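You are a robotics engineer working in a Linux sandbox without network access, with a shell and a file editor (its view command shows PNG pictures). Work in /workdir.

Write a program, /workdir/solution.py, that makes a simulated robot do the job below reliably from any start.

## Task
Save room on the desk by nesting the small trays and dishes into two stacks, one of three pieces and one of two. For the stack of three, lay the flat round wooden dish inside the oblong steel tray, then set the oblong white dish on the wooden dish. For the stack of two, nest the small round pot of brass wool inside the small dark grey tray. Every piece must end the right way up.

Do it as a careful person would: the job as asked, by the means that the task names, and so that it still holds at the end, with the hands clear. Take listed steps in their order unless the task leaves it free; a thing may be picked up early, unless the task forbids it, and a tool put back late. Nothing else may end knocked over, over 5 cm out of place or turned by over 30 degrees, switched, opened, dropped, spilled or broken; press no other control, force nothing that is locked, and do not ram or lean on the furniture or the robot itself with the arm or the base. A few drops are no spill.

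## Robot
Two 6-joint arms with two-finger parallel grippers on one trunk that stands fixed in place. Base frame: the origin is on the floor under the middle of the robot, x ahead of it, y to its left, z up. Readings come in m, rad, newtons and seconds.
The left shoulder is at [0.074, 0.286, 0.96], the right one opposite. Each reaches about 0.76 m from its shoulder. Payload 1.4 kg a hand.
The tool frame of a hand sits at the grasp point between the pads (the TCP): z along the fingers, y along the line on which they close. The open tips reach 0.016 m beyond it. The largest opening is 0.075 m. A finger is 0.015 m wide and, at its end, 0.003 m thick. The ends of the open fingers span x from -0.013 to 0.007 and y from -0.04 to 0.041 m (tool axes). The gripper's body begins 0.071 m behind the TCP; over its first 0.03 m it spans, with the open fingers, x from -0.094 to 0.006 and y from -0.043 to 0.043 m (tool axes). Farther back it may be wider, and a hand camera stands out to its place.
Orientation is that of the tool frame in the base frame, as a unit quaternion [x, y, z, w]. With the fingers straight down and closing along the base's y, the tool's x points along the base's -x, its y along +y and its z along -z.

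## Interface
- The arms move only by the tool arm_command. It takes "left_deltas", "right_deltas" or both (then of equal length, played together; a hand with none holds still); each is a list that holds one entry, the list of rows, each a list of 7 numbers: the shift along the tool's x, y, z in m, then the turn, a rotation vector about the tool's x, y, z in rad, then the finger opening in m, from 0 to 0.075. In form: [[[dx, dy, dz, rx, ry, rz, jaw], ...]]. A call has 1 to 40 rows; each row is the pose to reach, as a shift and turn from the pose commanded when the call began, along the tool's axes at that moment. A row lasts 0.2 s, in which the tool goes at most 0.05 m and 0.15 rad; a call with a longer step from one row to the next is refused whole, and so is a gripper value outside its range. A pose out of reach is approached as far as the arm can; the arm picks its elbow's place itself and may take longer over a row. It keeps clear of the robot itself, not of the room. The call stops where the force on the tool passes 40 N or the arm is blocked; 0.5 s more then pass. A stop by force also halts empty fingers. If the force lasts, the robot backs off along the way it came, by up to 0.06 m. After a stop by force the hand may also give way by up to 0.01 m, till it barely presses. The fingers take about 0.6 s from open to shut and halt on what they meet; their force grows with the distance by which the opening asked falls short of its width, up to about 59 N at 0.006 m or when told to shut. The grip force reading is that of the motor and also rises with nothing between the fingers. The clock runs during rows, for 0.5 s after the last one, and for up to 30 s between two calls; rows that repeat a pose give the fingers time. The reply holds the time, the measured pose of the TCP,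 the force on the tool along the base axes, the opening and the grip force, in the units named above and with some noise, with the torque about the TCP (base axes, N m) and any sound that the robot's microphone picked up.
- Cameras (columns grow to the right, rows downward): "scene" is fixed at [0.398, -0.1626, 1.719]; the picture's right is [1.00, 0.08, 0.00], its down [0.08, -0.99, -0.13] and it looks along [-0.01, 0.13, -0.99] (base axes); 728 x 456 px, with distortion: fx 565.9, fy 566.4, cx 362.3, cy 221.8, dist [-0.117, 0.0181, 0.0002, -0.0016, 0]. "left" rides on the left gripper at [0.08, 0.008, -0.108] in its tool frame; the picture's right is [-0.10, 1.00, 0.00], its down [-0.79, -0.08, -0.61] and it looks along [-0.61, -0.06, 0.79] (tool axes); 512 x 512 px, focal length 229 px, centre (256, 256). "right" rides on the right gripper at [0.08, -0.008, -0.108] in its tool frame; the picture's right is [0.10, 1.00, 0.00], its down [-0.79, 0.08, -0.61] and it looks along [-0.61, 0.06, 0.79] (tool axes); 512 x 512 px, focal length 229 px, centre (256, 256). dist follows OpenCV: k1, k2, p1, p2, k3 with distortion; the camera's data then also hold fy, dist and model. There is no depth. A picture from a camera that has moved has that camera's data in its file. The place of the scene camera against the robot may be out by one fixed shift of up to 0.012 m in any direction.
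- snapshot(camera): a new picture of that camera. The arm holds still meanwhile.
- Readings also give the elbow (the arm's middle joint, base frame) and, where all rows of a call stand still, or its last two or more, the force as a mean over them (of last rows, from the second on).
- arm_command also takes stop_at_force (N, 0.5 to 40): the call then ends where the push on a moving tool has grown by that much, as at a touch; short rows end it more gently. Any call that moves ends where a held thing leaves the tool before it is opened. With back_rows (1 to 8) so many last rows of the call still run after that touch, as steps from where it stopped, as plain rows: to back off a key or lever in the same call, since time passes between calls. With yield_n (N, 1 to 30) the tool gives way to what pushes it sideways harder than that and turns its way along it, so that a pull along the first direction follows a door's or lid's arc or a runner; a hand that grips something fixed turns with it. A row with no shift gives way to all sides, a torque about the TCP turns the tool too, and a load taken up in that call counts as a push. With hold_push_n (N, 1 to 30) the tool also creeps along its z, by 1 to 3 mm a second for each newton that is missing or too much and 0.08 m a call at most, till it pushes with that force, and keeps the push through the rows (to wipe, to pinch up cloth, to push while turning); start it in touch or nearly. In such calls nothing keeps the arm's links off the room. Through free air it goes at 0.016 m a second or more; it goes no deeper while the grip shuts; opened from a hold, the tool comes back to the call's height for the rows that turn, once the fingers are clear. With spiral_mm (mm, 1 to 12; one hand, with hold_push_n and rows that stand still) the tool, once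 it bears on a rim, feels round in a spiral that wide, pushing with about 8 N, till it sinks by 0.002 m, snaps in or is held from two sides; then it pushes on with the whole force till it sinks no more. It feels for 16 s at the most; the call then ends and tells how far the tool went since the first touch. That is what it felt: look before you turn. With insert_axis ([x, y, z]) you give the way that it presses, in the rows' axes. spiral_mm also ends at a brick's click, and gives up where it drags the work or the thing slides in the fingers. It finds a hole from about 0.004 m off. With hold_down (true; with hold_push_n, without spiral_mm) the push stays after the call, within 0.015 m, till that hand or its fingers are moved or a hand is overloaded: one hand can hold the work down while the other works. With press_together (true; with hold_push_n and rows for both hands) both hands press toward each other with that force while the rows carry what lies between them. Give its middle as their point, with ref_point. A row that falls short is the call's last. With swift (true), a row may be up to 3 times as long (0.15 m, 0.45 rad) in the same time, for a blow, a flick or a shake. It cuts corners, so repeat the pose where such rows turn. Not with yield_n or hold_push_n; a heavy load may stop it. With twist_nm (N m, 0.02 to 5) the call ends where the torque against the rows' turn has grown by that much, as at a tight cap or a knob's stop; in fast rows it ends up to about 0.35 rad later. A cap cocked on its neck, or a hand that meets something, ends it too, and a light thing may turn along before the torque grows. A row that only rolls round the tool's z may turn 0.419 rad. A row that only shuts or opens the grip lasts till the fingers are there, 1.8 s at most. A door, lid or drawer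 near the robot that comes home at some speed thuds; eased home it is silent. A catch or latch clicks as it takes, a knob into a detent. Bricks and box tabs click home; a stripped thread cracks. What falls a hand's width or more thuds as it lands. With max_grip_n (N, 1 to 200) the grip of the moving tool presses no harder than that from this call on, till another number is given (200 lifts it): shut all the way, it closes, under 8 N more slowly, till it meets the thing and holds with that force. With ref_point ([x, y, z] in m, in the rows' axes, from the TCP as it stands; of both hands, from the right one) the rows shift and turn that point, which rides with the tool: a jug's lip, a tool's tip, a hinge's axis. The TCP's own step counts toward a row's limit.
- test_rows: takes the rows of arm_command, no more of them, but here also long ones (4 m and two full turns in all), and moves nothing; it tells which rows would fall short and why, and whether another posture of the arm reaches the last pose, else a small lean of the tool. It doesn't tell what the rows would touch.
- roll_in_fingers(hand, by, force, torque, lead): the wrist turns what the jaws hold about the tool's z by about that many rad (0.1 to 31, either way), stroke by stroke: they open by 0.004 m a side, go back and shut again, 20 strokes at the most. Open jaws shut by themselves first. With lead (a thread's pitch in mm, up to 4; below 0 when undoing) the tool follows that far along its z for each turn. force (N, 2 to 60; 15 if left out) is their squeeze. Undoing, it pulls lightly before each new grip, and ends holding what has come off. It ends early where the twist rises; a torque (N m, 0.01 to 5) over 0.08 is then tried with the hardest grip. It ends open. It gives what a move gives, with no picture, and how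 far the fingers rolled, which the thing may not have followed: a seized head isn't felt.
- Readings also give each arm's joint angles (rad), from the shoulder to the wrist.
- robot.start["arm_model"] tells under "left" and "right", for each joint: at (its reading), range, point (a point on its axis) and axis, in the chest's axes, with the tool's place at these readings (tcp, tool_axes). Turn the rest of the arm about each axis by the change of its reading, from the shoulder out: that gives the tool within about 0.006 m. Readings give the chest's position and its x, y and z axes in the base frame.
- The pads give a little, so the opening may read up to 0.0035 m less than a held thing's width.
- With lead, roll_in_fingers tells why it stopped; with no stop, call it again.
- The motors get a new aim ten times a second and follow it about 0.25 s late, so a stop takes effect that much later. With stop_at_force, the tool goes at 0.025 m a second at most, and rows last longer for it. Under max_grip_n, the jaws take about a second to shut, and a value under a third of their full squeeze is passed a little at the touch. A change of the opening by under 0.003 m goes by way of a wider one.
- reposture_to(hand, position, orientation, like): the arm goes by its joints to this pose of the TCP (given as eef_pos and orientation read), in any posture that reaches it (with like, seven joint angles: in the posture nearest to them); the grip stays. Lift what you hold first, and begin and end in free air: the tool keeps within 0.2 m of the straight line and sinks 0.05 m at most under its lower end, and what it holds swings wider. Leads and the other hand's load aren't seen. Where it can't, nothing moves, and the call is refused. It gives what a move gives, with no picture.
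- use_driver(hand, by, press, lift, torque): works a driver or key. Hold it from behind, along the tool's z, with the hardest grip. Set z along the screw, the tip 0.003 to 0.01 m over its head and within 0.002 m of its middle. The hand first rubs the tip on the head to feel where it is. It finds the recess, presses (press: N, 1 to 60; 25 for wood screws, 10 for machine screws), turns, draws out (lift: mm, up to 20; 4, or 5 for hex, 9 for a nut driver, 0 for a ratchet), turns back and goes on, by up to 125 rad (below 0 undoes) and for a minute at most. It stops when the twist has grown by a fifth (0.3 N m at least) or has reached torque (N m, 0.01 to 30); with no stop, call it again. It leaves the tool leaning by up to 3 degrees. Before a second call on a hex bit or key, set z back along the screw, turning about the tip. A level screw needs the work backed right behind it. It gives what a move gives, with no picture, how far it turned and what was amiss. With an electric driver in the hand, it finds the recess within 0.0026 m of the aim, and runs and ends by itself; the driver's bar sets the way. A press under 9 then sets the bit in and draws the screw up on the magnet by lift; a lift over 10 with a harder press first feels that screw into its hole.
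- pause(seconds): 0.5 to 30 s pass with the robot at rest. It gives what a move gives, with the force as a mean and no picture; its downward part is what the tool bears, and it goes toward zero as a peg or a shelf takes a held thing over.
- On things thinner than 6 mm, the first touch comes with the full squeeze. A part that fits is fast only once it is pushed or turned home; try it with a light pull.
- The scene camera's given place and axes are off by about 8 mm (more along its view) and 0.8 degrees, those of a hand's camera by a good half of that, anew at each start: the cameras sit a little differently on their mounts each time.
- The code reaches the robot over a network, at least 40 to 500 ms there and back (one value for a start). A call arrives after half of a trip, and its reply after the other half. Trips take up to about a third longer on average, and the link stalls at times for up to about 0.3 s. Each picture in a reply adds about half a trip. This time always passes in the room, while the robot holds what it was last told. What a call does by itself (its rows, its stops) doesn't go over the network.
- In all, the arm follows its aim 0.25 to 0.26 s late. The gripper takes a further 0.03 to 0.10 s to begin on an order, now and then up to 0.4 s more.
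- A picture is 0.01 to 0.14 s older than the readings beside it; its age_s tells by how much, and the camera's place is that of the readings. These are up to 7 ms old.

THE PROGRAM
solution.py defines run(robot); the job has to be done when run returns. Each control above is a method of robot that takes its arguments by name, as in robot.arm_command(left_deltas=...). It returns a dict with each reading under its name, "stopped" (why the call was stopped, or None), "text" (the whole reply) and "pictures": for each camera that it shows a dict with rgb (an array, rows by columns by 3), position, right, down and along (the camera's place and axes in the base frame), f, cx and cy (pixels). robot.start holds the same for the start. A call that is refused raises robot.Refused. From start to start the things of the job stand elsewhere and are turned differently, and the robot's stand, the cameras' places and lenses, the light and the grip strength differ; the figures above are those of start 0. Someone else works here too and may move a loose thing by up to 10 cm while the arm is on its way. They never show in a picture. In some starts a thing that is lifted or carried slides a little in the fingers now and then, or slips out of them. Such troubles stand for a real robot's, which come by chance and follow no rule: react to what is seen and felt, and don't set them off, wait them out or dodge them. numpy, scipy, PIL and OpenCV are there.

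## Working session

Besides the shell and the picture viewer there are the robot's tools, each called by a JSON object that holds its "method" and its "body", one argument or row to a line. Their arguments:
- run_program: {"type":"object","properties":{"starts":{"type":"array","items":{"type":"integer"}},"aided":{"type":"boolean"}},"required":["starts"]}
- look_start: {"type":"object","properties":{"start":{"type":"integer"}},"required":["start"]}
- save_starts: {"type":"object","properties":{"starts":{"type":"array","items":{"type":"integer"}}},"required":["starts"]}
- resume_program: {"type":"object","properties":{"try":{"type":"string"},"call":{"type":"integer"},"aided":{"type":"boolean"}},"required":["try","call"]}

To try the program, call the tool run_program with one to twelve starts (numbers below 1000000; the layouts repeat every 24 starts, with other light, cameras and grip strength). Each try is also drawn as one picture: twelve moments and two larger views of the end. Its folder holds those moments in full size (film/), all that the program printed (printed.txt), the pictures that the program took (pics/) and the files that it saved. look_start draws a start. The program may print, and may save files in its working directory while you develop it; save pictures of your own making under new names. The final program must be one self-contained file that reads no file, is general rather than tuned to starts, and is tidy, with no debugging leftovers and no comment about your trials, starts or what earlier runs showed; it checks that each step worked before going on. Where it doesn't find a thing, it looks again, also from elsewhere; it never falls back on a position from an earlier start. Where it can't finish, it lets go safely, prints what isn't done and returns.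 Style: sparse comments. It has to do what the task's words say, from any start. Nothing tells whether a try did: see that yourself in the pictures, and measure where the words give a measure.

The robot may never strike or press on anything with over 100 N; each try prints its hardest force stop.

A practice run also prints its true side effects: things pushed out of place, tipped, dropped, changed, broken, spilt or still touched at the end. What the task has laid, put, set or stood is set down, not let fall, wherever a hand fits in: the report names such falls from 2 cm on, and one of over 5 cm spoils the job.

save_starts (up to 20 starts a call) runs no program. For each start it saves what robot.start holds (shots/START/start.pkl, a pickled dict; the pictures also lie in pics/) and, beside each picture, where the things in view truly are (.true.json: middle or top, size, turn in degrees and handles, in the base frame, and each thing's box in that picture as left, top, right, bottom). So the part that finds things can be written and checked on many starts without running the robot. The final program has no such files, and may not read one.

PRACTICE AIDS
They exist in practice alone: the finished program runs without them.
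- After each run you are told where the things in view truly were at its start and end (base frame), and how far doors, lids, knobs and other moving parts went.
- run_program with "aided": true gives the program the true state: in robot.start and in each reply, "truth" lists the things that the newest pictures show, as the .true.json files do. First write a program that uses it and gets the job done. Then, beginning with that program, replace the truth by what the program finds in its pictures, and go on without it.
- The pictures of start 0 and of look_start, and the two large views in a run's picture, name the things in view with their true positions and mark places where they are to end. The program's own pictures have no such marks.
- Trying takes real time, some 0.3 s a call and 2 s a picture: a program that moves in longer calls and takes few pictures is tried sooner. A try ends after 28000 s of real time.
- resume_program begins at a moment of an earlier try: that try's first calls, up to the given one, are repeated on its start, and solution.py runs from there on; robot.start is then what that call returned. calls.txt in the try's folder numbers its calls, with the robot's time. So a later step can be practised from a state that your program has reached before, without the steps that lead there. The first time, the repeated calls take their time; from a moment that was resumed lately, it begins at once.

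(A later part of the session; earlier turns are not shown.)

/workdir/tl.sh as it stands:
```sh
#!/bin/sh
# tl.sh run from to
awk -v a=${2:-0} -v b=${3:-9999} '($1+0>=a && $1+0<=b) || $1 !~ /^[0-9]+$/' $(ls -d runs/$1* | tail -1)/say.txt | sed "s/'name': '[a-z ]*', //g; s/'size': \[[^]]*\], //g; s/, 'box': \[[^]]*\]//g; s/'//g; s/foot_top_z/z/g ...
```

```bash
cd /workdir; wc -l parts/*.py; ls; W=200 ./tl.sh 024_start23 95 210
```

```text
  136 parts/p0_head.py
  206 parts/p1_vision.py
  232 parts/p2_arm.py
  223 parts/p3_track.py
  174 parts/p4_job.py
  306 parts/p5_job.py
 1277 total
build.sh
exp
parts
parts_ctx2
parts_ctx3
parts_ctx4
parts_v0
pics
runs
shots
sm.sh
solution.py
start0
tl.sh
tools_sheet.py
viz
vs.py
 95 look l white q0.88 z15.4 l6.1 e(3.1,7.6,0.3)-0.0 T6 grip(0.0,-32.9,21.6)|steel q0.81 z-0.0 l0.0 e(3.3,8.3,-0.0)-0.2 T0
 95 SEATED white (5.0,-0.2,15.4) (-6.0,-0.1) yaw 0.1 true (5.0,-0.1,15.0) tilt 6
 96   jaw l 6.8 -> 5.7 0.1 F [-3.0, 1.4, 0.7] z 36.6
 97   move l to (508.6,120.7,66.9) err (0.8,0.0,3.4) (-0.0,-0.2,-0.0) e0.98 F [0.6, -0.4, -2.1] open 5.7 
 98   jaw l 75.0 -> 75.1 0.1 F [6.3, -1.6, 0.0] z 74.1
 99   move l to (509.6,118.2,129.0) err (-0.7,-0.4,1.5) (-0.0,-0.2,-0.0) e0.82 F [-2.9, 1.6, -2.6] open 75.1 
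100 look l white q0.95 z15.4 l5.8 e(3.6,7.7,1.3)0.3 T6|steel MISSING
101   move l to (468.0,146.9,129.6) err (-0.6,-0.2,-2.4) (0.0,0.3,-0.3) e1.27 F [-6.1, 1.9, -1.7] open 75.1 
102 look l white q0.91 z15.2 l5.8 e(3.7,7.7,1.2)0.3 T6|steel MISSING
102 SEATED white (5.5,-0.9,15.2) (-5.7,0.9) yaw 0.5 true (5.0,-0.1,14.0) tilt 6
103   move l to (300.0,420.0,250.0) err (2.1,1.8,-1.8) (-0.3,0.8,-0.0) e1.56 F [0.4, 0.3, -2.4] open 75.1 
104 look s pot q0.99 z0.0 l0.0 e(5.2,6.8,0.0) T0|white q1.00 z14.8 l5.9 e(4.3,7.6,0.7)0.3 T6|steel MISSING|grey q0.97 z0.0 l0.0 e(4.5,7.3,0.0)0.4 T0
104 PLAN pot  right tilt 34 family 0 cost 1.64
105   move r to (478.9,-198.7,164.3) err (-1.2,3.0,-4.4) (0.3,0.7,0.1) e1.81 F [-3.9, -0.8, -0.4] open 75.0 
106 look r pot q0.95 z0.0 l0.0 e(5.2,6.7,0.0) T0|white q0.88 z13.3 l5.7 e(4.1,7.6,-0.8)0.3 T6|grey
106 PLAN pot  right tilt 34 family 0 cost 1.64
106 PRINT INJECT shove pot (-15.6,50.4)
107   move r to (484.2,-149.1,100.3) err (2.2,0.1,2.3) (-0.4,-0.2,-0.4) e1.85 F [-0.5, 0.1, 2.1] open 75.0 
108 look r pot q0.92 z-0.0 l0.0 e(5.7,5.9,-0.0) T0|white q0.77 z13.1 l5.5 e(4.1,7.6,-0.9)0.3 T6|grey
109   move r to (487.0,-150.5,103.4) err (0.2,-0.4,-0.5) (0.2,-0.2,0.0) e1.85 F [-1.7, -1.4, -0.8] open 75.0 
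110   move r to (479.3,-199.3,164.3) err (-1.4,0.0,-4.6) (-0.3,0.7,0.2) e1.82 F [0.0, 0.5, -2.3] open 75.0 
111 look r pot q1.00 z-0.0 l0.0 e(5.2,6.1,-0.0) T0|white q0.88 z13.0 l5.5 e(4.0,7.5,-1.1)0.3 T6|grey
111 PLAN pot  right tilt 34 family 0 cost 1.63
112   move r to (497.9,-194.7,100.3) err (1.6,-1.1,1.8) (0.2,-0.3,0.1) e1.86 F [-0.4, 0.2, 1.1] open 75.0 
113 look r pot q0.98 z-0.0 l0.0 e(5.2,6.0,-0.0) T0|white q0.86 z12.8 l5.5 e(4.0,7.5,-1.2)0.4 T6|grey
114   move r to (508.8,-192.2,63.7) err (0.3,-0.6,1.0) (-0.3,-0.2,-0.0) e1.85 F [-3.6, -1.3, 1.5] open 69.1 
115 look r pot q0.87 z-0.0 l0.0 e(5.2,6.0,-0.0) T0
116   move r to (513.7,-191.0,47.2) err (0.6,-0.9,-0.2) (-0.1,0.1,0.0) e1.83 F [-6.0, -3.5, 2.8] open 69.1 
117   move r to (519.7,-189.6,27.1) err (0.3,-1.2,1.5) (-0.1,-0.1,0.0) e1.82 F [-3.2, -1.2, 1.5] open 69.1 contact
118 look r pot MISSING
119   move r to (500.5,-195.4,93.9) err (0.6,-0.0,-1.9) (0.0,-0.1,-0.1) e1.86 F [4.6, 1.3, -0.5] open 69.1 
120   move r to (478.9,-199.3,164.3) err (-2.1,-1.4,-2.4) (-0.0,0.6,-0.1) e1.82 F [-0.8, -0.3, -2.0] open 74.8 
121 look r pot q1.00 z-0.0 l0.0 e(5.1,6.0,-0.0) T0|white q0.92 z12.9 l5.5 e(3.9,7.4,-1.1)0.4 T6|grey
121 PLAN pot  right tilt 34 family 0 cost 1.63
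122   move r to (497.9,-194.8,100.3) err (0.1,0.3,0.6) (-0.1,-0.2,0.0) e1.86 F [-0.2, -0.4, 1.6] open 74.8 
123 look r pot q0.97 z-0.0 l0.0 e(5.2,6.0,-0.0) T0|white q0.90 z12.8 l5.5 e(3.9,7.4,-1.2)0.4 T6|grey
124   move r to (508.8,-192.2,63.7) err (1.3,0.1,3.0) (0.1,-0.9,-0.0) e1.86 F [-2.1, -0.9, 1.1] open 69.0 
125 look r pot q0.90 z-0.0 l0.0 e(5.2,6.0,-0.0) T0
126   move r to (513.7,-191.0,47.2) err (0.4,-0.6,-0.3) (0.2,0.1,-0.1) e1.84 F [-2.9, -0.4, 2.3] open 69.0 
127   move r to (519.7,-189.6,27.1) err (0.8,0.3,0.3) (-0.0,-0.1,0.0) e1.82 F [-3.6, -1.3, 1.5] open 69.0 contact
128 look r pot MISSING
129   move r to (500.7,-194.0,93.8) err (-0.8,0.0,0.1) (0.0,-0.1,-0.0) e1.85 F [3.4, -0.6, -1.5] open 69.0 
130   move r to (478.9,-199.4,164.3) err (0.8,-0.2,-1.0) (-0.2,0.3,-0.0) e1.80 F [-1.6, 0.0, -2.9] open 75.0 
131 look r pot q0.98 z-0.0 l0.0 e(5.2,6.0,-0.0) T0|white q0.90 z12.8 l5.5 e(3.9,7.4,-1.2)0.4 T6|grey
131 PLAN pot  right tilt 34 family 0 cost 1.63
132   move r to (498.0,-194.8,100.3) err (0.3,0.4,-0.8) (0.0,0.4,-0.2) e1.85 F [-2.3, -0.6, 1.3] open 75.0 
133 look r pot q1.00 z-0.0 l0.1 e(5.2,6.1,-0.0) T0|white q0.84 z12.7 l5.5 e(3.9,7.4,-1.3)0.4 T6|grey
134   move r to (508.8,-192.1,63.7) err (-0.0,0.5,2.5) (-0.1,-0.2,0.3) e1.85 F [1.2, 0.0, 1.8] open 68.8 
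135 look r pot q0.83 z-0.0 l0.1 e(5.2,6.1,-0.0) T0
136   move r to (513.7,-190.9,47.2) err (-1.3,0.6,-0.4) (0.1,0.0,-0.0) e1.85 F [-3.4, 0.0, 0.5] open 68.8 
137   move r to (519.7,-189.5,27.1) err (0.1,0.7,-0.1) (0.1,0.1,-0.0) e1.82 F [-3.7, 0.0, 1.1] open 68.8 contact
138 look r pot q0.57 z-0.0 l0.1 e(5.2,6.1,-0.0) T0
139   jaw r 0.0 -> 54.6 50.1 F [-4.5, -0.3, 0.9] z 27.0
139 PRINT INJECT shove grey (-38.1,-21.3)
140   move r to (521.5,-188.5,61.1) err (-0.1,0.3,0.5) (-0.0,0.1,0.0) e1.78 F [-0.3, 0.0, -2.4] open 54.6 
141 look r pot q0.60 z36.2 l1.1 e(3.7,6.9,2.2) T0 grip(10.3,0.1,23.6)
142   move r to (559.3,-77.8,59.4) err (-2.3,-2.4,-2.4) (0.1,0.6,0.3) e1.29 F [-5.8, -2.8, 0.0] open 54.6 
143 look r pot q0.67 z31.8 l0.4 e(2.7,7.5,2.8) T2 grip(10.4,0.0,23.3)|grey MISSING
145 look r pot q0.64 z31.8 l0.3 e(2.8,7.6,2.8) T2 grip(10.4,0.0,23.2)|grey MISSING
146 look s white q0.99 z12.7 l5.5 e(3.9,7.4,-1.3)0.4 T6|grey MISSING
146 PRINT Setback: the grey tray is not in sight.
147   move r to (522.6,-188.8,59.2) err (-4.7,-0.4,-1.4) (-0.4,1.1,-0.1) e1.75 F [5.1, 1.5, -1.8] open 54.6 
148 look r pot q0.62 z32.6 l1.2 e(3.1,5.6,2.6) T3 grip(10.5,0.0,23.0)
149   move r to (522.7,-188.8,25.0) err (1.6,1.6,2.3) (0.3,-0.7,0.0) e1.78 F [0.6, 0.6, 3.1] open 54.6 contact
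150   move r to (522.7,-188.8,22.8) err (3.9,2.0,4.3) (0.2,-0.7,0.2) e1.77 F [-3.8, 0.0, 3.0] open 54.6 contact
151   move r to (522.7,-188.8,20.7) err (6.0,2.2,5.9) (0.4,-1.6,-0.1) e1.77 F [2.3, 0.1, 5.3] open 54.6 contact
152   jaw r 59.6 -> 59.4 0.0 F [1.4, 0.3, 2.7] z 22.3
153   move r to (528.7,-186.6,56.6) err (5.6,2.5,5.6) (0.2,-1.2,0.2) e1.74 F [-4.8, -1.2, -2.1] open 59.4 
154   jaw r 75.0 -> 75.0 0.0 F [-0.4, -0.1, -1.3] z 62.4
155   move r to (519.1,-189.0,112.3) err (-0.4,1.5,0.7) (-0.1,-0.0,-0.0) e1.75 F [3.8, 0.4, 0.4] open 75.0 
156   move r to (300.0,-450.0,230.0) err (-0.4,-2.2,4.4) (-0.3,-1.0,-0.3) e1.57 F [-3.5, 2.2, -2.5] open 75.0 
157 MOVED pot (12.0,3.0,-30.0) 0 T 0
157 look s pot q1.00 z0.7 l1.5 e(5.0,6.5,0.7) T0|white q0.99 z12.7 l5.5 e(3.5,7.1,-1.4)0.4 T6|steel MISSING|grey q0.96 z0.0 l0.0 e(4.0,6.7,0.0)0.5 T0
157 PLAN pot  right tilt 38 family 0 cost 1.95
158   move r to (481.5,-198.5,160.3) err (-1.4,1.3,-5.2) (0.8,0.4,0.0) e1.94 F [-2.4, -1.4, 0.8] open 75.0 
159 look r pot q0.98 z-0.4 l0.6 e(4.8,6.2,-0.4) T0|white q0.83 z12.6 l5.5 e(3.6,7.2,-1.4)0.4 T6|grey
159 PLAN pot  right tilt 38 family 0 cost 1.93
160   move r to (504.2,-192.5,98.3) err (1.9,-0.7,-1.8) (-0.4,-0.1,0.1) e1.90 F [-6.2, -1.0, 0.4] open 75.0 
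161 look r pot q0.95 z-0.2 l0.5 e(4.8,6.2,-0.2) T0|grey
162   move r to (516.0,-189.5,62.6) err (-0.1,0.9,0.3) (-0.0,0.1,0.1) e1.89 F [-1.0, -0.7, 0.6] open 68.9 
163 look r pot q0.88 z-0.3 l0.3 e(4.9,6.2,-0.3) T0
164   move r to (521.3,-188.2,46.3) err (-1.1,0.1,-0.1) (-0.2,0.2,-0.1) e1.88 F [-4.1, -1.4, 1.3] open 68.9 
165   move r to (527.8,-186.6,26.6) err (0.6,-0.3,0.6) (-0.1,0.1,-0.1) e1.85 F [-3.4, -0.7, 1.9] open 68.9 contact
166 look r pot MISSING
167   move r to (506.8,-192.1,92.4) err (-0.5,-0.6,-1.3) (-0.0,0.1,-0.0) e1.90 F [2.6, 0.4, -0.8] open 68.9 
168   move r to (483.2,-197.5,160.9) err (-1.0,0.1,-3.8) (-0.3,0.7,-0.0) e1.88 F [-1.1, -0.3, -2.0] open 74.9 
169 look r pot q1.00 z-0.2 l0.4 e(4.9,6.2,-0.2) T0|white q0.87 z12.7 l5.5 e(3.6,7.2,-1.4)0.4 T6|grey
169 PLAN pot  right tilt 38 family 0 cost 1.92
170   move r to (504.1,-192.4,98.4) err (0.7,1.6,-0.0) (0.0,-0.4,-0.1) e1.91 F [0.4, 0.1, 1.5] open 74.9 
171 look r pot q0.95 z-0.1 l0.4 e(4.9,6.2,-0.1) T0|grey
172   move r to (516.0,-189.5,62.6) err (-1.4,-0.2,-0.2) (-0.1,0.3,0.1) e1.89 F [-4.8, -1.7, 0.5] open 69.0 
173 look r pot q0.81 z-0.1 l0.4 e(4.9,6.2,-0.1) T0
174   move r to (521.3,-188.2,46.4) err (0.4,-0.3,0.4) (-0.1,-0.0,-0.2) e1.88 F [-3.5, -1.1, 1.2] open 69.0 
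175   move r to (527.9,-186.6,26.7) err (0.6,-0.0,0.6) (-0.1,-0.1,0.1) e1.85 F [-3.8, -0.6, 1.3] open 69.0 contact
176 look r pot MISSING
177   move r to (506.9,-191.9,92.4) err (2.9,0.4,-0.8) (0.2,-0.5,0.0) e1.90 F [4.8, 1.2, -4.0] open 69.0 
178   move r to (483.4,-197.5,161.1) err (-2.7,-0.1,-2.4) (-0.1,0.5,0.1) e1.89 F [-0.3, -0.1, -2.4] open 75.2 
179 look r pot q0.98 z-0.1 l0.4 e(4.9,6.2,-0.1) T0|white q0.89 z12.7 l5.4 e(3.6,7.2,-1.3)0.4 T6|grey
179 PLAN pot  right tilt 38 family 0 cost 1.92
180   move r to (504.2,-192.4,98.4) err (0.8,-0.3,2.4) (-0.1,-0.2,-0.1) e1.91 F [0.2, 0.7, 1.9] open 75.2 
181 look r pot q0.98 z-0.1 l0.4 e(4.9,6.2,-0.1) T0|grey
182   move r to (516.0,-189.5,62.6) err (-1.1,0.8,-0.1) (-0.1,0.0,0.0) e1.89 F [-3.5, -1.0, 0.5] open 68.9 
183 look r pot q0.90 z-0.1 l0.4 e(4.9,6.1,-0.1) T0
184   move r to (521.3,-188.2,46.5) err (0.6,-0.1,-0.9) (0.0,-0.1,0.1) e1.88 F [-7.7, -1.7, 2.4] open 68.9 
185   move r to (527.9,-186.6,26.8) err (1.1,-0.3,0.6) (0.1,-0.1,-0.0) e1.85 F [-5.3, -0.4, 2.4] open 68.9 contact
186 look r pot MISSING
187   move r to (507.4,-192.2,92.4) err (2.0,0.9,2.2) (0.2,-0.6,0.0) e1.90 F [3.7, 1.6, -1.4] open 68.9 
188   move r to (483.4,-197.5,161.2) err (-1.1,-0.1,-2.3) (-0.1,0.5,0.2) e1.89 F [-0.8, 0.2, -2.9] open 75.1 
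189 look r pot q0.98 z-0.0 l0.4 e(5.0,6.1,-0.0) T0|white q0.90 z12.7 l5.4 e(3.6,7.2,-1.3)0.4 T6|grey
189 PLAN pot  right tilt 38 family 0 cost 1.92
190   move r to (504.2,-192.4,98.5) err (-0.2,-0.3,2.2) (-0.0,0.0,-0.0) e1.91 F [0.6, -0.7, 2.5] open 75.1 
191 look r pot q0.96 z0.0 l0.5 e(4.9,6.1,0.0) T0|grey
192   move r to (516.1,-189.5,62.7) err (1.7,0.6,-0.1) (0.1,-0.3,0.0) e1.89 F [-4.2, -0.6, 2.6] open 68.9 
193 look r pot q0.82 z0.0 l0.4 e(5.0,6.1,0.0) T0
194   move r to (521.4,-188.2,46.6) err (0.7,0.4,0.9) (-0.0,0.1,-0.0) e1.87 F [-4.2, -1.3, 1.0] open 68.9 
195   move r to (527.9,-186.6,26.9) err (-0.2,-0.3,-0.9) (-0.0,-0.0,-0.0) e1.86 F [-3.7, -0.8, 1.6] open 68.9 contact
196 look r pot MISSING
197   move r to (505.8,-192.2,92.3) err (0.6,0.2,-0.0) (-0.0,-0.0,-0.0) e1.91 F [1.7, 0.3, -0.6] open 68.9 
198   move r to (483.5,-197.5,161.3) err (-0.7,-0.4,-1.8) (-0.0,0.3,-0.1) e1.89 F [0.7, 1.1, -2.0] open 75.1 
199 look r pot q1.00 z0.0 l0.4 e(5.0,6.1,0.0) T0|white q0.85 z12.7 l5.4 e(3.5,7.1,-1.3)0.4 T6|grey
199 PLAN pot  right tilt 38 family 0 cost 1.91
200   move r to (504.2,-192.4,98.6) err (0.5,0.1,0.5) (0.1,-0.5,0.1) e1.92 F [1.0, 0.8, 2.5] open 75.1 
201 look r pot q0.97 z0.1 l0.5 e(5.0,6.1,0.1) T0|grey
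202   move r to (516.1,-189.5,62.8) err (-2.0,-0.1,-1.6) (0.1,0.1,0.1) e1.90 F [-3.5, -0.6, 1.3] open 68.9 
203 look r pot q0.81 z0.1 l0.4 e(5.0,6.1,0.1) T0
204   move r to (521.4,-188.2,46.6) err (0.3,-0.6,-0.2) (0.1,0.1,0.1) e1.87 F [-3.9, -1.3, 1.4] open 68.9 
205   move r to (527.9,-186.6,26.9) err (0.7,0.1,-0.7) (0.0,0.2,0.2) e1.85 F [-3.1, -0.9, 1.6] open 68.9 contact
206 look r pot MISSING
207   move r to (506.9,-192.0,92.4) err (0.4,-1.4,2.0) (0.1,-0.1,-0.2) e1.90 F [3.5, 1.6, -1.1] open 68.9 
207 PRINT Setback: the brass wool pot does not stay in place.
208   jaw r 69.0 -> 68.9 0.1 F [3.4, 1.3, -1.5] z 94.4
209   jaw r 75.0 -> 75.1 0.1 F [4.1, 0.1, -0.6] z 94.0
210   move r to (490.2,-197.4,143.3) err (1.7,1.1,2.0) (-0.0,-0.2,0.2) e1.89 F [0.9, -0.5, -1.6] open 75.1 
```

```bash
cd /workdir; cat parts/p5_job.py
```

```text
class Job:
    def __init__(self, robot):
        self.arms = {side: Arm(robot, side) for side in PARKED}
        self.tracker = Tracker(robot, self.arms)
        self.planner = Planner(self.arms, self.tracker)
        self.troubles = (Setback, robot.Refused)
        self.done, self.tries = set(), Counter()
        self.refuge = self.dropped = None

    def park(self, arm):
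        if np.linalg.norm(arm.pose.p - PARKED[arm.side].p) > 0.05:
            arm.move(PARKED[arm.side], step=0.04)

    def in_tray_axes(self, kind):
        return levelled(self.tracker.pose(STEPS[kind])).inverse() @ self.tracker.pose(kind)

    def over_tray(self, kind, margin=0.0):
        known = kind in self.tracker.poses and STEPS[kind] in self.tracker.poses
        return known and outline_distance(STEPS[kind], *self.in_tray_axes(kind).p[:2]) < margin

    def seated(self, kind, slack=0.0):
        pose, tray = self.in_tray_axes(kind), STEPS[kind]
        if is_round(kind):
            inside = outline_distance(tray, *outline(kind, pose)[0].T[:2]).max() < slack - 0.0015
            down = pose.p[2] < FLOOR + 0.005 + slack and pose.lean < 0.14 + 20 * slack
            return inside and down and (np.hypot(*pose.p[:2]) < 0.013 + slack or self.tries[kind] >= TRIES - 2)
        low, high = sorted((pose.place(np.array([[x, -0.03, 0], [x, 0.03, 0]])) for x in (-0.055, 0.055)),
                           key=lambda end: end[:, 2].sum())
        inside = outline_distance(tray, low[:, 0], low[:, 1]).max() < slack and abs(pose.p[1]) < 0.007 + slack
        return inside and low[:, 2].max() < 0.0145 + slack and high[:, 2].min() > 0.0145 - slack

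    def locate(self, kinds, watched=()):
        """Find pieces from above, else with the hand cameras; those not found are forgotten."""
        seen = self.tracker.look("scene", watched, kinds)
        for side, x, y in VANTAGES:
            missing = [kind for kind in kinds if kind not in seen]
            if missing:
                for kind in missing:
                    self.tracker.poses.pop(kind, None)
                self.arms[side].move(Pose([x, y, DESK + 0.17], hand_axes(0, 0.4)), step=0.04)
                seen += self.tracker.look(side, sought=missing)
                self.park(self.arms[side])
        return seen

    def survey(self):
        """Find the pieces with the arms out of the way, and reopen steps whose piece has since been moved."""
        tracker = self.tracker
        for arm in self.arms.values():
            self.park(arm)
        if self.dropped:
            tracker.seek("scene", tracker.view("scene"), self.dropped)
            self.dropped = None
        if not self.over_tray("white", margin=0.025):
            self.locate(["pot", "white", "steel", "grey"])
        elif "steel" not in self.locate(["pot", "white", "grey"], ["steel"]) and "white" in self.done:
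            if "white" in tracker.poses and shifted("steel", tracker.pose("steel"), tracker.pose("white")):
                tracker.put("steel", levelled(tracker.pose("white")), Tracker.SLID)
        covered = "wood" in self.done and self.over_tray("white", margin=0.025)
        if covered:
            tracker.poses.pop("wood", None)
        else:
            self.locate(["wood"])
        self.done = {kind for kind in self.done
                     if (kind == "wood" and covered) or (self.over_tray(kind) and self.seated(kind, slack=0.002))}

    def sight(self, arm, watched=(), sought=()):
        """Look with a hand's camera, and once more after a moment if a sought piece does not show."""
        seen = self.tracker.look(arm.side, watched, sought)
        if set(sought) - set(seen):
            arm.wait()
            seen = self.tracker.look(arm.side, watched, sought)
        return seen

    def find(self, arm, kind):
        if kind not in self.sight(arm, sought=[kind]):
            raise Setback(f"the {SHAPES[kind].name} is not in sight")
        return self.tracker.pose(kind)

    def missing(self, arm, kind):
        """Whether a piece is not between the fingers; seen edge-on, only the grip can tell."""
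        ray = (arm.pose @ arm.mount).p - self.tracker.pose(kind).place(UP * SHAPES[kind].height)
        return kind not in self.sight(arm, [kind]) and ray[2] > 0.3 * np.linalg.norm(ray)

    def approach(self, kind, plan):
        """Bring the open fingers to their grip; False if the piece is moved meanwhile."""
        arm, planned = plan.arm, self.tracker.pose(kind)

        def grasp():
            return self.tracker.pose(kind) @ plan.grip.inverse()

        for distance, arm.jaw in ((0.08, OPEN), (0.04, jaw_for(kind))):
            arm.move(backed(grasp(), distance))
            if shifted(kind, planned, self.find(arm, kind)):
                return False
        for _ in range(4):
            arm.settle(backed(grasp(), 0.022), sideways=0.002)
            arm.descend(grasp())
            if self.missing(arm, kind) or shifted(kind, planned, self.tracker.pose(kind)):
                return False
            miss = arm.pose.twist_to(grasp())
            across = miss[:3] @ arm.pose.R[:, 1]
            along = np.linalg.norm(miss[:2] - across * arm.pose.R[:2, 1])
            if abs(across) < 0.004 and along < 0.003 and miss[2] > -0.0045:
                return True
        raise Setback(f"the fingers do not get round the {SHAPES[kind].name}")

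    def pick(self, kind, plan):
        arm = plan.arm
        for _ in range(5):
            arm.jaw = OPEN
            arm.move(backed(self.tracker.pose(kind) @ plan.grip.inverse(), 0.15))
            self.find(arm, kind)
            plan = self.planner.best_plan(kind, [arm], spot=plan.spot)
            if not plan.arm:
                raise Setback(f"the {SHAPES[kind].name} is out of the {arm.side} arm's reach")
            self.planner.tried[plan.style] += 1
            if self.approach(kind, plan):
                break
            self.planner.tried[plan.style] -= 1
            arm.move(backed(arm.pose, np.clip(DESK + 0.1 - arm.pose.p[2], 0, 0.1)))
        else:
            raise Setback(f"the {SHAPES[kind].name} does not stay in place")
        self.tracker.handled.add(kind)
        arm.set_jaw(0.0)
        if not holds(arm, kind):
            raise Setback(f"the fingers did not close on the {SHAPES[kind].name}")
        arm.held, arm.grip = kind, arm.pose.inverse() @ self.tracker.pose(kind)
        self.refuge = self.planner.refuge(arm)

    def watch(self, arm, *others, sought=()):
        """Look at the held piece, which may have slid in the fingers; round ones show in the opening as well."""
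        kind = arm.held
        if not holds(arm, kind):
            raise Setback(f"the {SHAPES[kind].name} slipped")
        seen = self.sight(arm, [kind, *others], sought)
        if kind not in seen and not is_round(kind):
            raise Setback(f"the {SHAPES[kind].name} does not sit in the fingers as it should")
        return seen

    def lift(self, arm, goal):
        """Raise the held piece till it clears the way to a goal; returns the height of its underside."""
        height = self.planner.carry_height(arm.held, goal)
        for _ in range(5):
            short = height - hull(arm.held, self.tracker.pose(arm.held))[:, 2].min()
            if short < 0.004:
                return height
            arm.move(arm.pose.raised(short), step=0.01)
        raise Setback(f"the {SHAPES[arm.held].name} does not come up")

    def above(self, arm, seat):
        """Lift the held piece, and give the tool's pose that brings it over a seat at that height."""
        return seat.raised(self.lift(arm, seat) - hull(arm.held, seat)[:, 2].min()) @ arm.grip.inverse()

    def set_down(self, arm, seat):
        arm.move(self.above(arm, seat))
        self.tracker.look(arm.side, [arm.held])
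        arm.descend(seat @ arm.grip.inverse())
        self.let_go(arm)

    def carry(self, arm):
        """Bring the held piece to where the hand camera sees its tray; returns its turn against the tray."""
        kind, tray = arm.held, STEPS[arm.held]
        contents = ["wood"] if kind == "white" else []
        if contents and "wood" not in self.tracker.poses:
            self.tracker.put("wood", self.tracker.pose(tray).raised(FLOOR), Tracker.SLID)
        self.lift(arm, self.tracker.pose(tray))
        self.watch(arm)
        for _ in range(5):
            cost, turn = self.planner.best_turn(arm, kind, arm.grip, margin=0.01)
            if cost == np.inf:
                raise Setback(f"the {SHAPES[tray].name} is out of reach with this grip")
            expected, tool = self.tracker.pose(tray), self.above(arm, self.planner.seat(kind, arm.grip, turn))
            if kind == "white":
                views = [beside(tool, aside * np.sign(arm.grip.p[1])) for aside in (0.06, -0.075, 0.03, 0)]
                tool = next((view for view in views if self.planner.strain(arm, view, 0.01) < 1), tool)
            arm.move(tool)
            seen = self.watch(arm, sought=contents + [tray])
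            if tray not in seen and tray not in self.tracker.look("scene", sought=[tray]):
                del self.tracker.poses[tray]
                raise Setback(f"the {SHAPES[tray].name} is not in sight")
            if not shifted(tray, expected, self.tracker.pose(tray)):
                if contents and "wood" in seen and not self.seated("wood", slack=0.002):
                    raise Setback("the wooden dish has left the middle of its tray")
                return turn
        raise Setback(f"the {SHAPES[tray].name} does not stay in place")

    def place(self, arm, turn):
        kind, tray = arm.held, STEPS[arm.held]
        rim = DESK + SHAPES[tray].height - hull(kind, self.planner.seat(kind, arm.grip, turn))[:, 2].min()

        def tool(above):
            return self.planner.seat(kind, arm.grip, turn).raised(above) @ arm.grip.inverse()

        def lined_up():
            miss = self.tracker.pose(kind).twist_to(self.planner.seat(kind, arm.grip, turn))
            return np.hypot(*miss[:2]) < 0.003 and np.abs(miss[3:] * [1, 1, kind == "white"]).max() < 0.035

        for _ in range(3):
            if kind == "white":
                arm.move(tool(rim + 0.012), step=0.02)
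                self.watch(arm, tray)
            for _ in range(4):
                arm.settle(tool(rim + 0.007), sideways=0.002)
                self.watch(arm, tray)
                if lined_up():
                    break
            if kind == "white":
                arm.move(tool(0.006), step=0.005, free=False)
                self.watch(arm, tray)
            arm.descend(tool(0), near=0.0025 if is_round(kind) else 0.001, press=0.004)
            self.watch(arm, tray)
            if self.seated(kind):
                return
            arm.move(arm.pose.raised(max(tool(rim + 0.01).p[2] - arm.pose.p[2], 0.005)), step=0.007)
        raise Setback(f"the {SHAPES[kind].name} does not go into the {SHAPES[tray].name}")

    def let_go(self, arm):
        """Open just enough to come free, rise, and open fully; what stays on the fingers is taken down again."""
        if arm.held:
            self.tracker.put(arm.held, self.tracker.pose(arm.held), Tracker.LOOSE)
            arm.held = None
        start, gap = arm.pose, min(arm.opening + 0.005, OPEN) if arm.jaw == 0 else arm.jaw
        for narrower in (0, 0.001, 0.002):
            arm.set_jaw(gap - narrower)
            if start.p[2] < DESK + 0.07:
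                arm.move(start.raised(0.03), step=0.006)
            arm.set_jaw(OPEN)
            if arm.opening > OPEN - 0.004:
                break
            arm.descend(start)
        if arm.pose.p[2] < DESK + 0.11:
            arm.move(backed(arm.pose, 0.055))

    def check(self, arm, kind):
        """Look at a piece in its tray from two sides, and note its step as done if it sits well."""
        def sighted():
            return kind in self.tracker.look(arm.side, [kind, STEPS[kind]])

        sightings = sighted()
        views = [beside(arm.pose, aside) for aside in (0.05, -0.05)]
        for view in sorted(views, key=lambda view: self.planner.strain(arm, view)):
            if sightings < 2 and self.planner.strain(arm, view, 0.0) < np.inf:
                arm.move(view)
                sightings += sighted()
        if sightings and self.seated(kind):
            self.done.add(kind)
        return kind in self.done

    def nest(self, kind):
        for needed in (kind, STEPS[kind]):
            if needed not in self.tracker.poses:
                raise Setback(f"the {SHAPES[needed].name} is nowhere in sight")
        plan = self.planner.choose(kind)
        arm = plan.arm
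        if not arm:
            raise Setback(f"neither arm can take the {SHAPES[kind].name} to its tray")
        if self.over_tray(kind):
            self.tracker.put(kind, self.tracker.pose(kind), Tracker.LOOSE)
            arm.move(backed(self.tracker.pose(kind) @ plan.grip.inverse(), 0.1))
            if self.check(arm, kind):
                return
        self.pick(kind, plan)
        if plan.spot:
            turn = self.planner.best_turn(arm, kind, arm.grip, plan.spot, margin=0.01)[1]
            return self.set_down(arm, self.planner.seat(kind, arm.grip, turn, plan.spot))
        self.place(arm, self.carry(arm))
        self.let_go(arm)
        if not self.check(arm, kind):
            raise Setback(f"the {SHAPES[kind].name} does not sit well")

    def recover(self):
        """Put a held piece back down, and lift the hands clear."""
        for arm in self.arms.values():
            with suppress(*self.troubles):
                if arm.held and arm.opening > HELD_WIDTH[arm.held][0] / 2:
                    self.set_down(arm, self.refuge)
            self.dropped = arm.held or self.dropped
            with suppress(*self.troubles):
                if arm.jaw < OPEN or arm.pose.p[2] < DESK + 0.11:
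                    self.let_go(arm)

    def next_step(self):
        return next((kind for kind in STEPS if kind not in self.done and self.tries[kind] < TRIES
                     and (kind != "white" or "wood" in self.done)), None)


def run(robot):
    job = Job(robot)
    for _ in range(len(STEPS) * TRIES + 4):
        try:
            job.survey()
            kind = job.next_step()
            if kind is None:
                break
            job.tries[kind] += 1
            job.nest(kind)
        except job.troubles as trouble:
            print(f"Setback: {trouble}.")
            job.recover()
    for kind, tray in STEPS.items():
        if kind not in job.done:
            print(f"Not done: the {SHAPES[kind].name} is not nested in the {SHAPES[tray].name}.")
    if len(job.done) == len(STEPS):
        print("Both stacks are done.")
```

```bash
cd /workdir; cat parts/p0_head.py parts/p1_vision.py
```

```text
"""Nest the wooden dish and the white dish in the steel tray, and the brass wool pot in the grey tray."""
from collections import Counter, namedtuple
from contextlib import suppress
from itertools import product

import cv2
import numpy as np
from scipy.linalg import block_diag
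from scipy.optimize import linprog
from scipy.spatial.transform import Rotation

DESK = 0.75
FLOOR = 0.004  # of a tray, above the desk
UP = np.array([0.0, 0.0, 1.0])
OPEN = 0.075
EDGE_NOISE, COLOUR_BLEED = 1.5, 0.5  # pixels
ROUNDING = 0.002

Shape = namedtuple("Shape", "name length width corner height wall")
SHAPES = {
    "wood": Shape("wooden dish", 0.057, 0.057, 0.0285, 0.007, 0.0),
    "pot": Shape("brass wool pot", 0.056, 0.056, 0.028, 0.020, 0.002),
    "white": Shape("white dish", 0.125, 0.070, 0.013, 0.014, 0.003),
    "steel": Shape("steel tray", 0.130, 0.085, 0.007, 0.020, 0.003),
    "grey": Shape("grey tray", 0.085, 0.075, 0.006, 0.014, 0.003),
}


class Setback(Exception):
    """A step did not work out; the job goes on from a fresh look."""


def rot(vector):
    return Rotation.from_rotvec(vector).as_matrix()


def rotvec(matrix):
    return Rotation.from_matrix(matrix).as_rotvec()


def nearest_rotation(matrix):
    u, _, vt = np.linalg.svd(matrix)
    return u @ vt


def ramp(value, low, high):
    return np.clip((value - low) / (high - low), 0, 1)


def wrap(angle, period=2 * np.pi):
    return (angle + period / 2) % period - period / 2


class Pose:
    def __init__(self, p, R):
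        self.p, self.R = np.array(p, float), R

    def __matmul__(self, other):
        return Pose(self.place(other.p), self.R @ other.R)

    def place(self, points):
        return points @ self.R.T + self.p

    def inverse(self):
        return Pose(-self.p @ self.R, self.R.T)

    def moved(self, twist):
        return Pose(self.p + twist[:3], rot(twist[3:]) @ self.R)

    def raised(self, height):
        return Pose(self.p + height * UP, self.R)

    def twist_to(self, other):
        return np.r_[other.p - self.p, rotvec(other.R @ self.R.T)]

    @property
    def yaw(self):
        return np.arctan2(self.R[1, 0], self.R[0, 0])

    @property
    def lean(self):
        return np.arccos(np.clip(self.R[2, 2], -1, 1))


def upright(x, y, z, yaw):
    return Pose([x, y, z], rot(UP * yaw))


def levelled(pose):
    return upright(*pose.p[:2], DESK, pose.yaw)


def twist_at(offset):
    """Maps a twist about a point to the same twist about a point this far from it."""
    return np.block([[np.eye(3), np.cross(np.eye(3), -offset)], [np.zeros((3, 3)), np.eye(3)]])


def is_round(kind):
    return SHAPES[kind].length == SHAPES[kind].width


def outline_distance(kind, x, y):
    """Signed distance from a piece's outline, in its own axes."""
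    s = SHAPES[kind]
    a, b = np.abs(x) - s.length / 2 + s.corner, np.abs(y) - s.width / 2 + s.corner
    return np.hypot(np.maximum(a, 0), np.maximum(b, 0)) + np.minimum(np.maximum(a, b), 0) - s.corner


def rim_of(s):
    a, b = s.length / 2 - s.corner, s.width / 2 - s.corner
    points, normals = [], []
    for quarter, (half, other) in enumerate([(a, b), (b, a)] * 2):
        count = int(round(2 * other / 0.004))
        side = [(half, other * ((2 * i + 1) / count - 1), 0.0) for i in range(count)]
        count = max(2, int(round(s.corner * np.pi / 2 / 0.003)))
        side += [(half, other, (i + 0.5) / count * np.pi / 2) for i in range(count)]
        x, y, angle = np.array(side).T
        normal, turn = np.c_[np.cos(angle), np.sin(angle), 0 * angle], rot(UP * quarter * np.pi / 2)
        points.append((np.c_[x, y, 0 * x + s.height] + s.corner * normal) @ turn.T)
        normals.append(normal @ turn.T)
    return np.concatenate(points), np.concatenate(normals)


RIMS = {kind: rim_of(shape) for kind, shape in SHAPES.items()}


def outline(kind, pose, eye=None):
    """Points of a piece's visible outline and their outward normals; its pose is that of its underside."""
    points, normals = RIMS[kind][0].copy(), RIMS[kind][1]
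    if eye is not None and not SHAPES[kind].wall:
        points[((pose.inverse().place(eye) - points) * normals).sum(1) > 0, 2] = ROUNDING
    return pose.place(points), normals @ pose.R.T


def hull(kind, pose):
    return pose.place(np.r_[RIMS[kind][0], RIMS[kind][0] * [1, 1, 0]])


def grid(half, step):
    return np.meshgrid(*[np.arange(-int(half / step), int(half / step) + 1) * step] * 2)


class View:
    """A picture with its camera."""

    def __init__(self, picture):
        self.log = np.log(picture["rgb"].astype(np.float32) + 15)
        axes = np.array([picture["right"], picture["down"], picture["along"]], float).T
        self.pose = Pose(picture["position"], nearest_rotation(axes))
        self.f = np.array([picture["f"], picture.get("fy", picture["f"])])
        self.c = np.array([picture["cx"], picture["cy"]])
        self.dist = picture.get("dist")
        self.free = np.ones(self.log.shape[:2], np.float32)
        self.desk = None

    def pixels(self, local):
        xy = local[..., :2] / np.maximum(local[..., 2:], 1e-3)
        if self.dist is not None:
            k1, k2, p1, p2, k3 = self.dist
            x, y = xy[..., :1], xy[..., 1:]
            r2 = np.minimum(x * x + y * y, 3.0)
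            xy = xy * (1 + k1 * r2 + k2 * r2 ** 2 + k3 * r2 ** 3) + np.concatenate(
                [2 * p1 * x * y + p2 * (r2 + 2 * x * x), p1 * (r2 + 2 * y * y) + 2 * p2 * x * y], -1)
        return xy * self.f + self.c - 0.5

    def project(self, points):
        return self.pixels((points - self.pose.p) @ self.pose.R)

    def sample(self, uv, mask=1):
        uv = np.clip(uv, -1e4, 1e4).astype(np.float32)
        colour = cv2.remap(self.log, uv, None, cv2.INTER_LINEAR, borderMode=cv2.BORDER_REPLICATE)
        return colour, cv2.remap(self.free * mask, uv, None, cv2.INTER_LINEAR) > 0.99

    def top_down(self, plane, half, step, mask=1):
        x, y = grid(half, step)
        points = plane.place(np.dstack([x, y, 0 * x]))
        return (points, *self.sample(self.project(points), mask))

    def shadow(self, points, grow=2):
        """A mask that is 0 where these points' hull hides what lies behind."""
        mask = np.ones_like(self.free)
        corners = cv2.convexHull(np.clip(self.project(points), -4000, 4000).round().astype(np.int32))
        cv2.fillConvexPoly(mask, corners, 0)
        cv2.polylines(mask, [corners], True, 0, 2 * grow + 1)
        return mask

    def find_desk_colour(self):
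        _, colour, seen = self.top_down(upright(0.5, 0.05, DESK, 0), 0.3, 0.004)
        colour = colour[seen]
        dull = colour[np.ptp(colour, axis=1) < 0.25]
        self.desk = np.median(dull if len(dull) > 50 else self.log.reshape(-1, 3), axis=0)


def contrast(kind, colour):
    """The channel in which a piece's outline stands out."""
    return colour @ np.array([2.3, -1.7, -0.4] if kind == "wood" else [0.33, 0.34, 0.33], np.float32)


def brassy(colour):
    r, g, b = np.moveaxis(colour, -1, 0)
    return ramp(g - b, 0.2, 0.45) * ramp((g - b) - (r - g), 0.05, 0.2)


def looks_like(kind, colour):
    """How well a colour, taken against the desk's, suits the inside of a piece."""
    r, g, b = np.moveaxis(colour, -1, 0)
    light = (r + g + b) / 3
    if kind == "wood":
        return ramp(r - g, 0.12, 0.24) * ramp(r - g, 0.65, 0.5) * ramp((r - g) - (g - b), -0.06, 0.04)
    if kind == "pot":
        return brassy(colour) * ramp(light, 1.0, 0.7)
    if kind == "white":
        return ramp(light, 0.45, 0.7) * ramp(r - b, 0.2, 0.1)
    if kind == "grey":
        return ramp(light, -0.6, -0.35) * ramp(light, 0.7, 0.45) * ramp(r - b, 0.4, 0.25)
    return ramp(light, -0.45, -0.2) * ramp(g - b, 0.4, 0.25)


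Match = namedtuple("Match", "score pose scale")


def search(view, kind, around, radius, yaws, scales=(1.0,), mask=1, step=0.0015):
    """The best match of a piece that is shifted and turned within the plane of a pose."""
    s = SHAPES[kind]
    size = np.hypot(s.length, s.width) / 2 * max(scales) + 0.005
    points, colour, seen = view.top_down(around @ upright(0, 0, s.height, 0), radius + size, step, mask)
    gy, gx = np.gradient(cv2.GaussianBlur(contrast(kind, colour), (0, 0), 0.0008 / step))
    valid = cv2.erode(seen.astype(np.uint8), np.ones((3, 3), np.uint8))
    thin = kind in ("grey", "steel", "pot")
    norm = 1 / (np.hypot(gx, gy) + (12 if thin else 30) * step)
    edges = -(np.gradient(gx * norm * valid, axis=1) + np.gradient(gy * norm * valid, axis=0)).astype(np.float32)
    inside = looks_like(kind, cv2.GaussianBlur(colour, (0, 0), 0.002 / step) - view.desk)
    inside = np.where(seen, inside, 0.7).astype(np.float32)
    near = np.hypot(*grid(radius + size, step)) <= radius
    x, y = grid(size, step)
    best = Match(-1.0, None, 1.0)
    for scale in scales:
        for yaw in [0.0] if is_round(kind) else yaws:
            c, sn = np.cos(yaw) / scale, np.sin(yaw) / scale
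            d = outline_distance(kind, c * x + sn * y, c * y - sn * x) * scale
            band = ramp(d, step / 2, -step / 2) - thin * ramp(d + s.wall, step / 2, -step / 2)
            band /= np.hypot(*np.gradient(band)).sum()
            core, ring = d < -0.009, (d > 0.002) & (d < 0.005)
            colouring = core / core.sum() - 0.5 * ring / ring.sum() * (not thin)
            score = np.maximum(cv2.filter2D(edges, -1, band), 0) * cv2.filter2D(inside, -1, colouring) * near
            i = np.unravel_index(np.argmax(score), score.shape)
            if score[i] > best.score:
                best = Match(score[i], Pose(points[i], around.R) @ upright(0, 0, -s.height, yaw), scale)
    return best


def find_edges(view, kind, pose, reach, mask):
    """For each outline point in view: the point, where its edge is seen, the direction across it, its strength."""
    points, normals = outline(kind, pose, view.pose.p)
    uv = view.project(points)
    along = view.project(points + 1e-3 * np.cross(pose.R[:, 2], normals)) - uv
    along /= np.linalg.norm(along, axis=1, keepdims=True) + 1e-9
    across = np.c_[along[:, 1], -along[:, 0]]
    scale = ((uv - view.project(points - normals * 1e-3)) * across).sum(1) * 1e3
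    across *= np.where(scale < 0, -1, 1)[:, None]
    shifts = np.arange(-reach - 0.5, reach + 0.51, 0.5)
    seen = np.ones(len(uv), bool)

    def strip(offset):
        line = uv[:, None] + across[:, None] * (shifts + np.reshape(offset, (-1, 1)))[..., None]
        colour, free = view.sample(np.hstack([line + side * along[:, None] for side in (-1.5, 0, 1.5)]), mask)
        seen[:] &= free.all(1)
        return colour.reshape(len(uv), 3, -1, 3).mean(1) - view.desk

    def step(offset):
        rise = contrast(kind, strip(offset - 1) - strip(offset + 1))
        return rise / (np.abs(rise) + 0.25)

    if SHAPES[kind].wall:
        width = np.abs(scale) * SHAPES[kind].wall
        spare = np.maximum(0, 0.8 - width) / 2
        share = 0.7 if kind == "white" else 0.5
        response = share * step(spare) - (1 - share) * step(-width - spare)
        if kind == "pot":
            response *= (1 - brassy(strip(1.0))) * (1 - brassy(strip(-width / 2)))
    else:
        response = step(COLOUR_BLEED)
    rows = np.arange(len(uv))
    i = 1 + np.argmax((response * np.exp(-0.3 * (shifts / reach) ** 2))[:, 1:-1], axis=1)
    low, peak, high = response[rows, i - 1], response[rows, i], response[rows, i + 1]
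    shift = shifts[i] + 0.5 * np.clip((high - low) / np.maximum(2 * (2 * peak - low - high), 1e-6), -1, 1)
    strength = np.where(peak >= np.maximum(low, high), ramp(peak, 0.04, 0.25), 0)
    return points[seen], (uv + across * shift[:, None])[seen], across[seen], strength[seen]


Fit = namedtuple("Fit", "twist information evidence quality")


def fit(view, poses, prior, matches, masks):
    """Fit twists of the camera and of each piece to the picture, starting about their coarse matches.

    The picture's cost of twists z is z.information.z - 2 evidence.z; quality is the share of each
    piece's visible outline that lies on an edge.
    """
    start, stiffness = view.pose, np.linalg.inv(prior)
    guesses = {kind: view.project(m.pose.place(RIMS[kind][0] * [m.scale, m.scale, 1])) for kind, m in matches.items()}

    def refine(twist, reach):
        view.pose = start.moved(twist[:6])
        terms, quality = [], {}
        for i, kind in enumerate(poses, 1):
            pose = poses[kind].moved(twist[6 * i:6 * i + 6])
            if reach:
                points, target, across, strength = find_edges(view, kind, pose, reach, masks[kind])
            else:
                points, target = np.repeat(outline(kind, pose)[0], 2, axis=0), np.repeat(guesses[kind], 2, axis=0)
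                across, strength = np.tile(np.eye(2), (len(points) // 2, 1)), np.full(len(points), 0.6 / len(points))
            uv = view.project(points)
            slope = np.stack([((view.project(points + 1e-5 * e) - uv) * across).sum(1) for e in np.eye(3)], 1) * 1e5
            rows = np.zeros((len(points), len(prior)))
            rows[:, :6] = -np.c_[slope, np.cross(points - view.pose.p, slope)]
            rows[:, 6 * i:6 * i + 6] = np.c_[slope, np.cross(points - pose.p, slope)]
            miss = ((target - uv) * across).sum(1)
            terms.append((rows, miss + rows @ twist, strength))
            quality[kind] = (strength * (np.abs(miss) < 1.2)).sum() / max(len(points), 0.25 * len(RIMS[kind][0]))
        view.pose = start
        rows, seen, strength = map(np.concatenate, zip(*terms))
        for _ in range(4):
            weight = strength / (1 + ((seen - rows @ twist) / (0.35 * reach or 1e3)) ** 2) ** 2 / EDGE_NOISE ** 2
            information, evidence = rows.T @ (rows * weight[:, None]), rows.T @ (weight * seen)
            twist = np.linalg.solve(information + stiffness, evidence)
        return Fit(twist, information, evidence, quality)

    def converge(twist, reaches):
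        for reach in reaches:
            result = refine(twist, reach)
            twist = result.twist
        return result

    coarse = converge(np.zeros(len(prior)), (0, 0, 0))
    scatter = np.linalg.cholesky(np.linalg.inv(coarse.information + stiffness))
    draws = np.random.default_rng(0).normal(size=(8, len(prior)))
    results = [converge(twist, (5, 4, 3, 2.5, 2, 2)) for twist in (coarse.twist, 0 * coarse.twist)]
    for draw in draws:
        if max(min(result.quality.values()) for result in results) < 0.75:
            results.append(converge(coarse.twist + scatter @ draw, (8, 6, 4, 3, 2.5, 2, 2)))
    return max(results, key=lambda result: sum(result.quality.values()))
```

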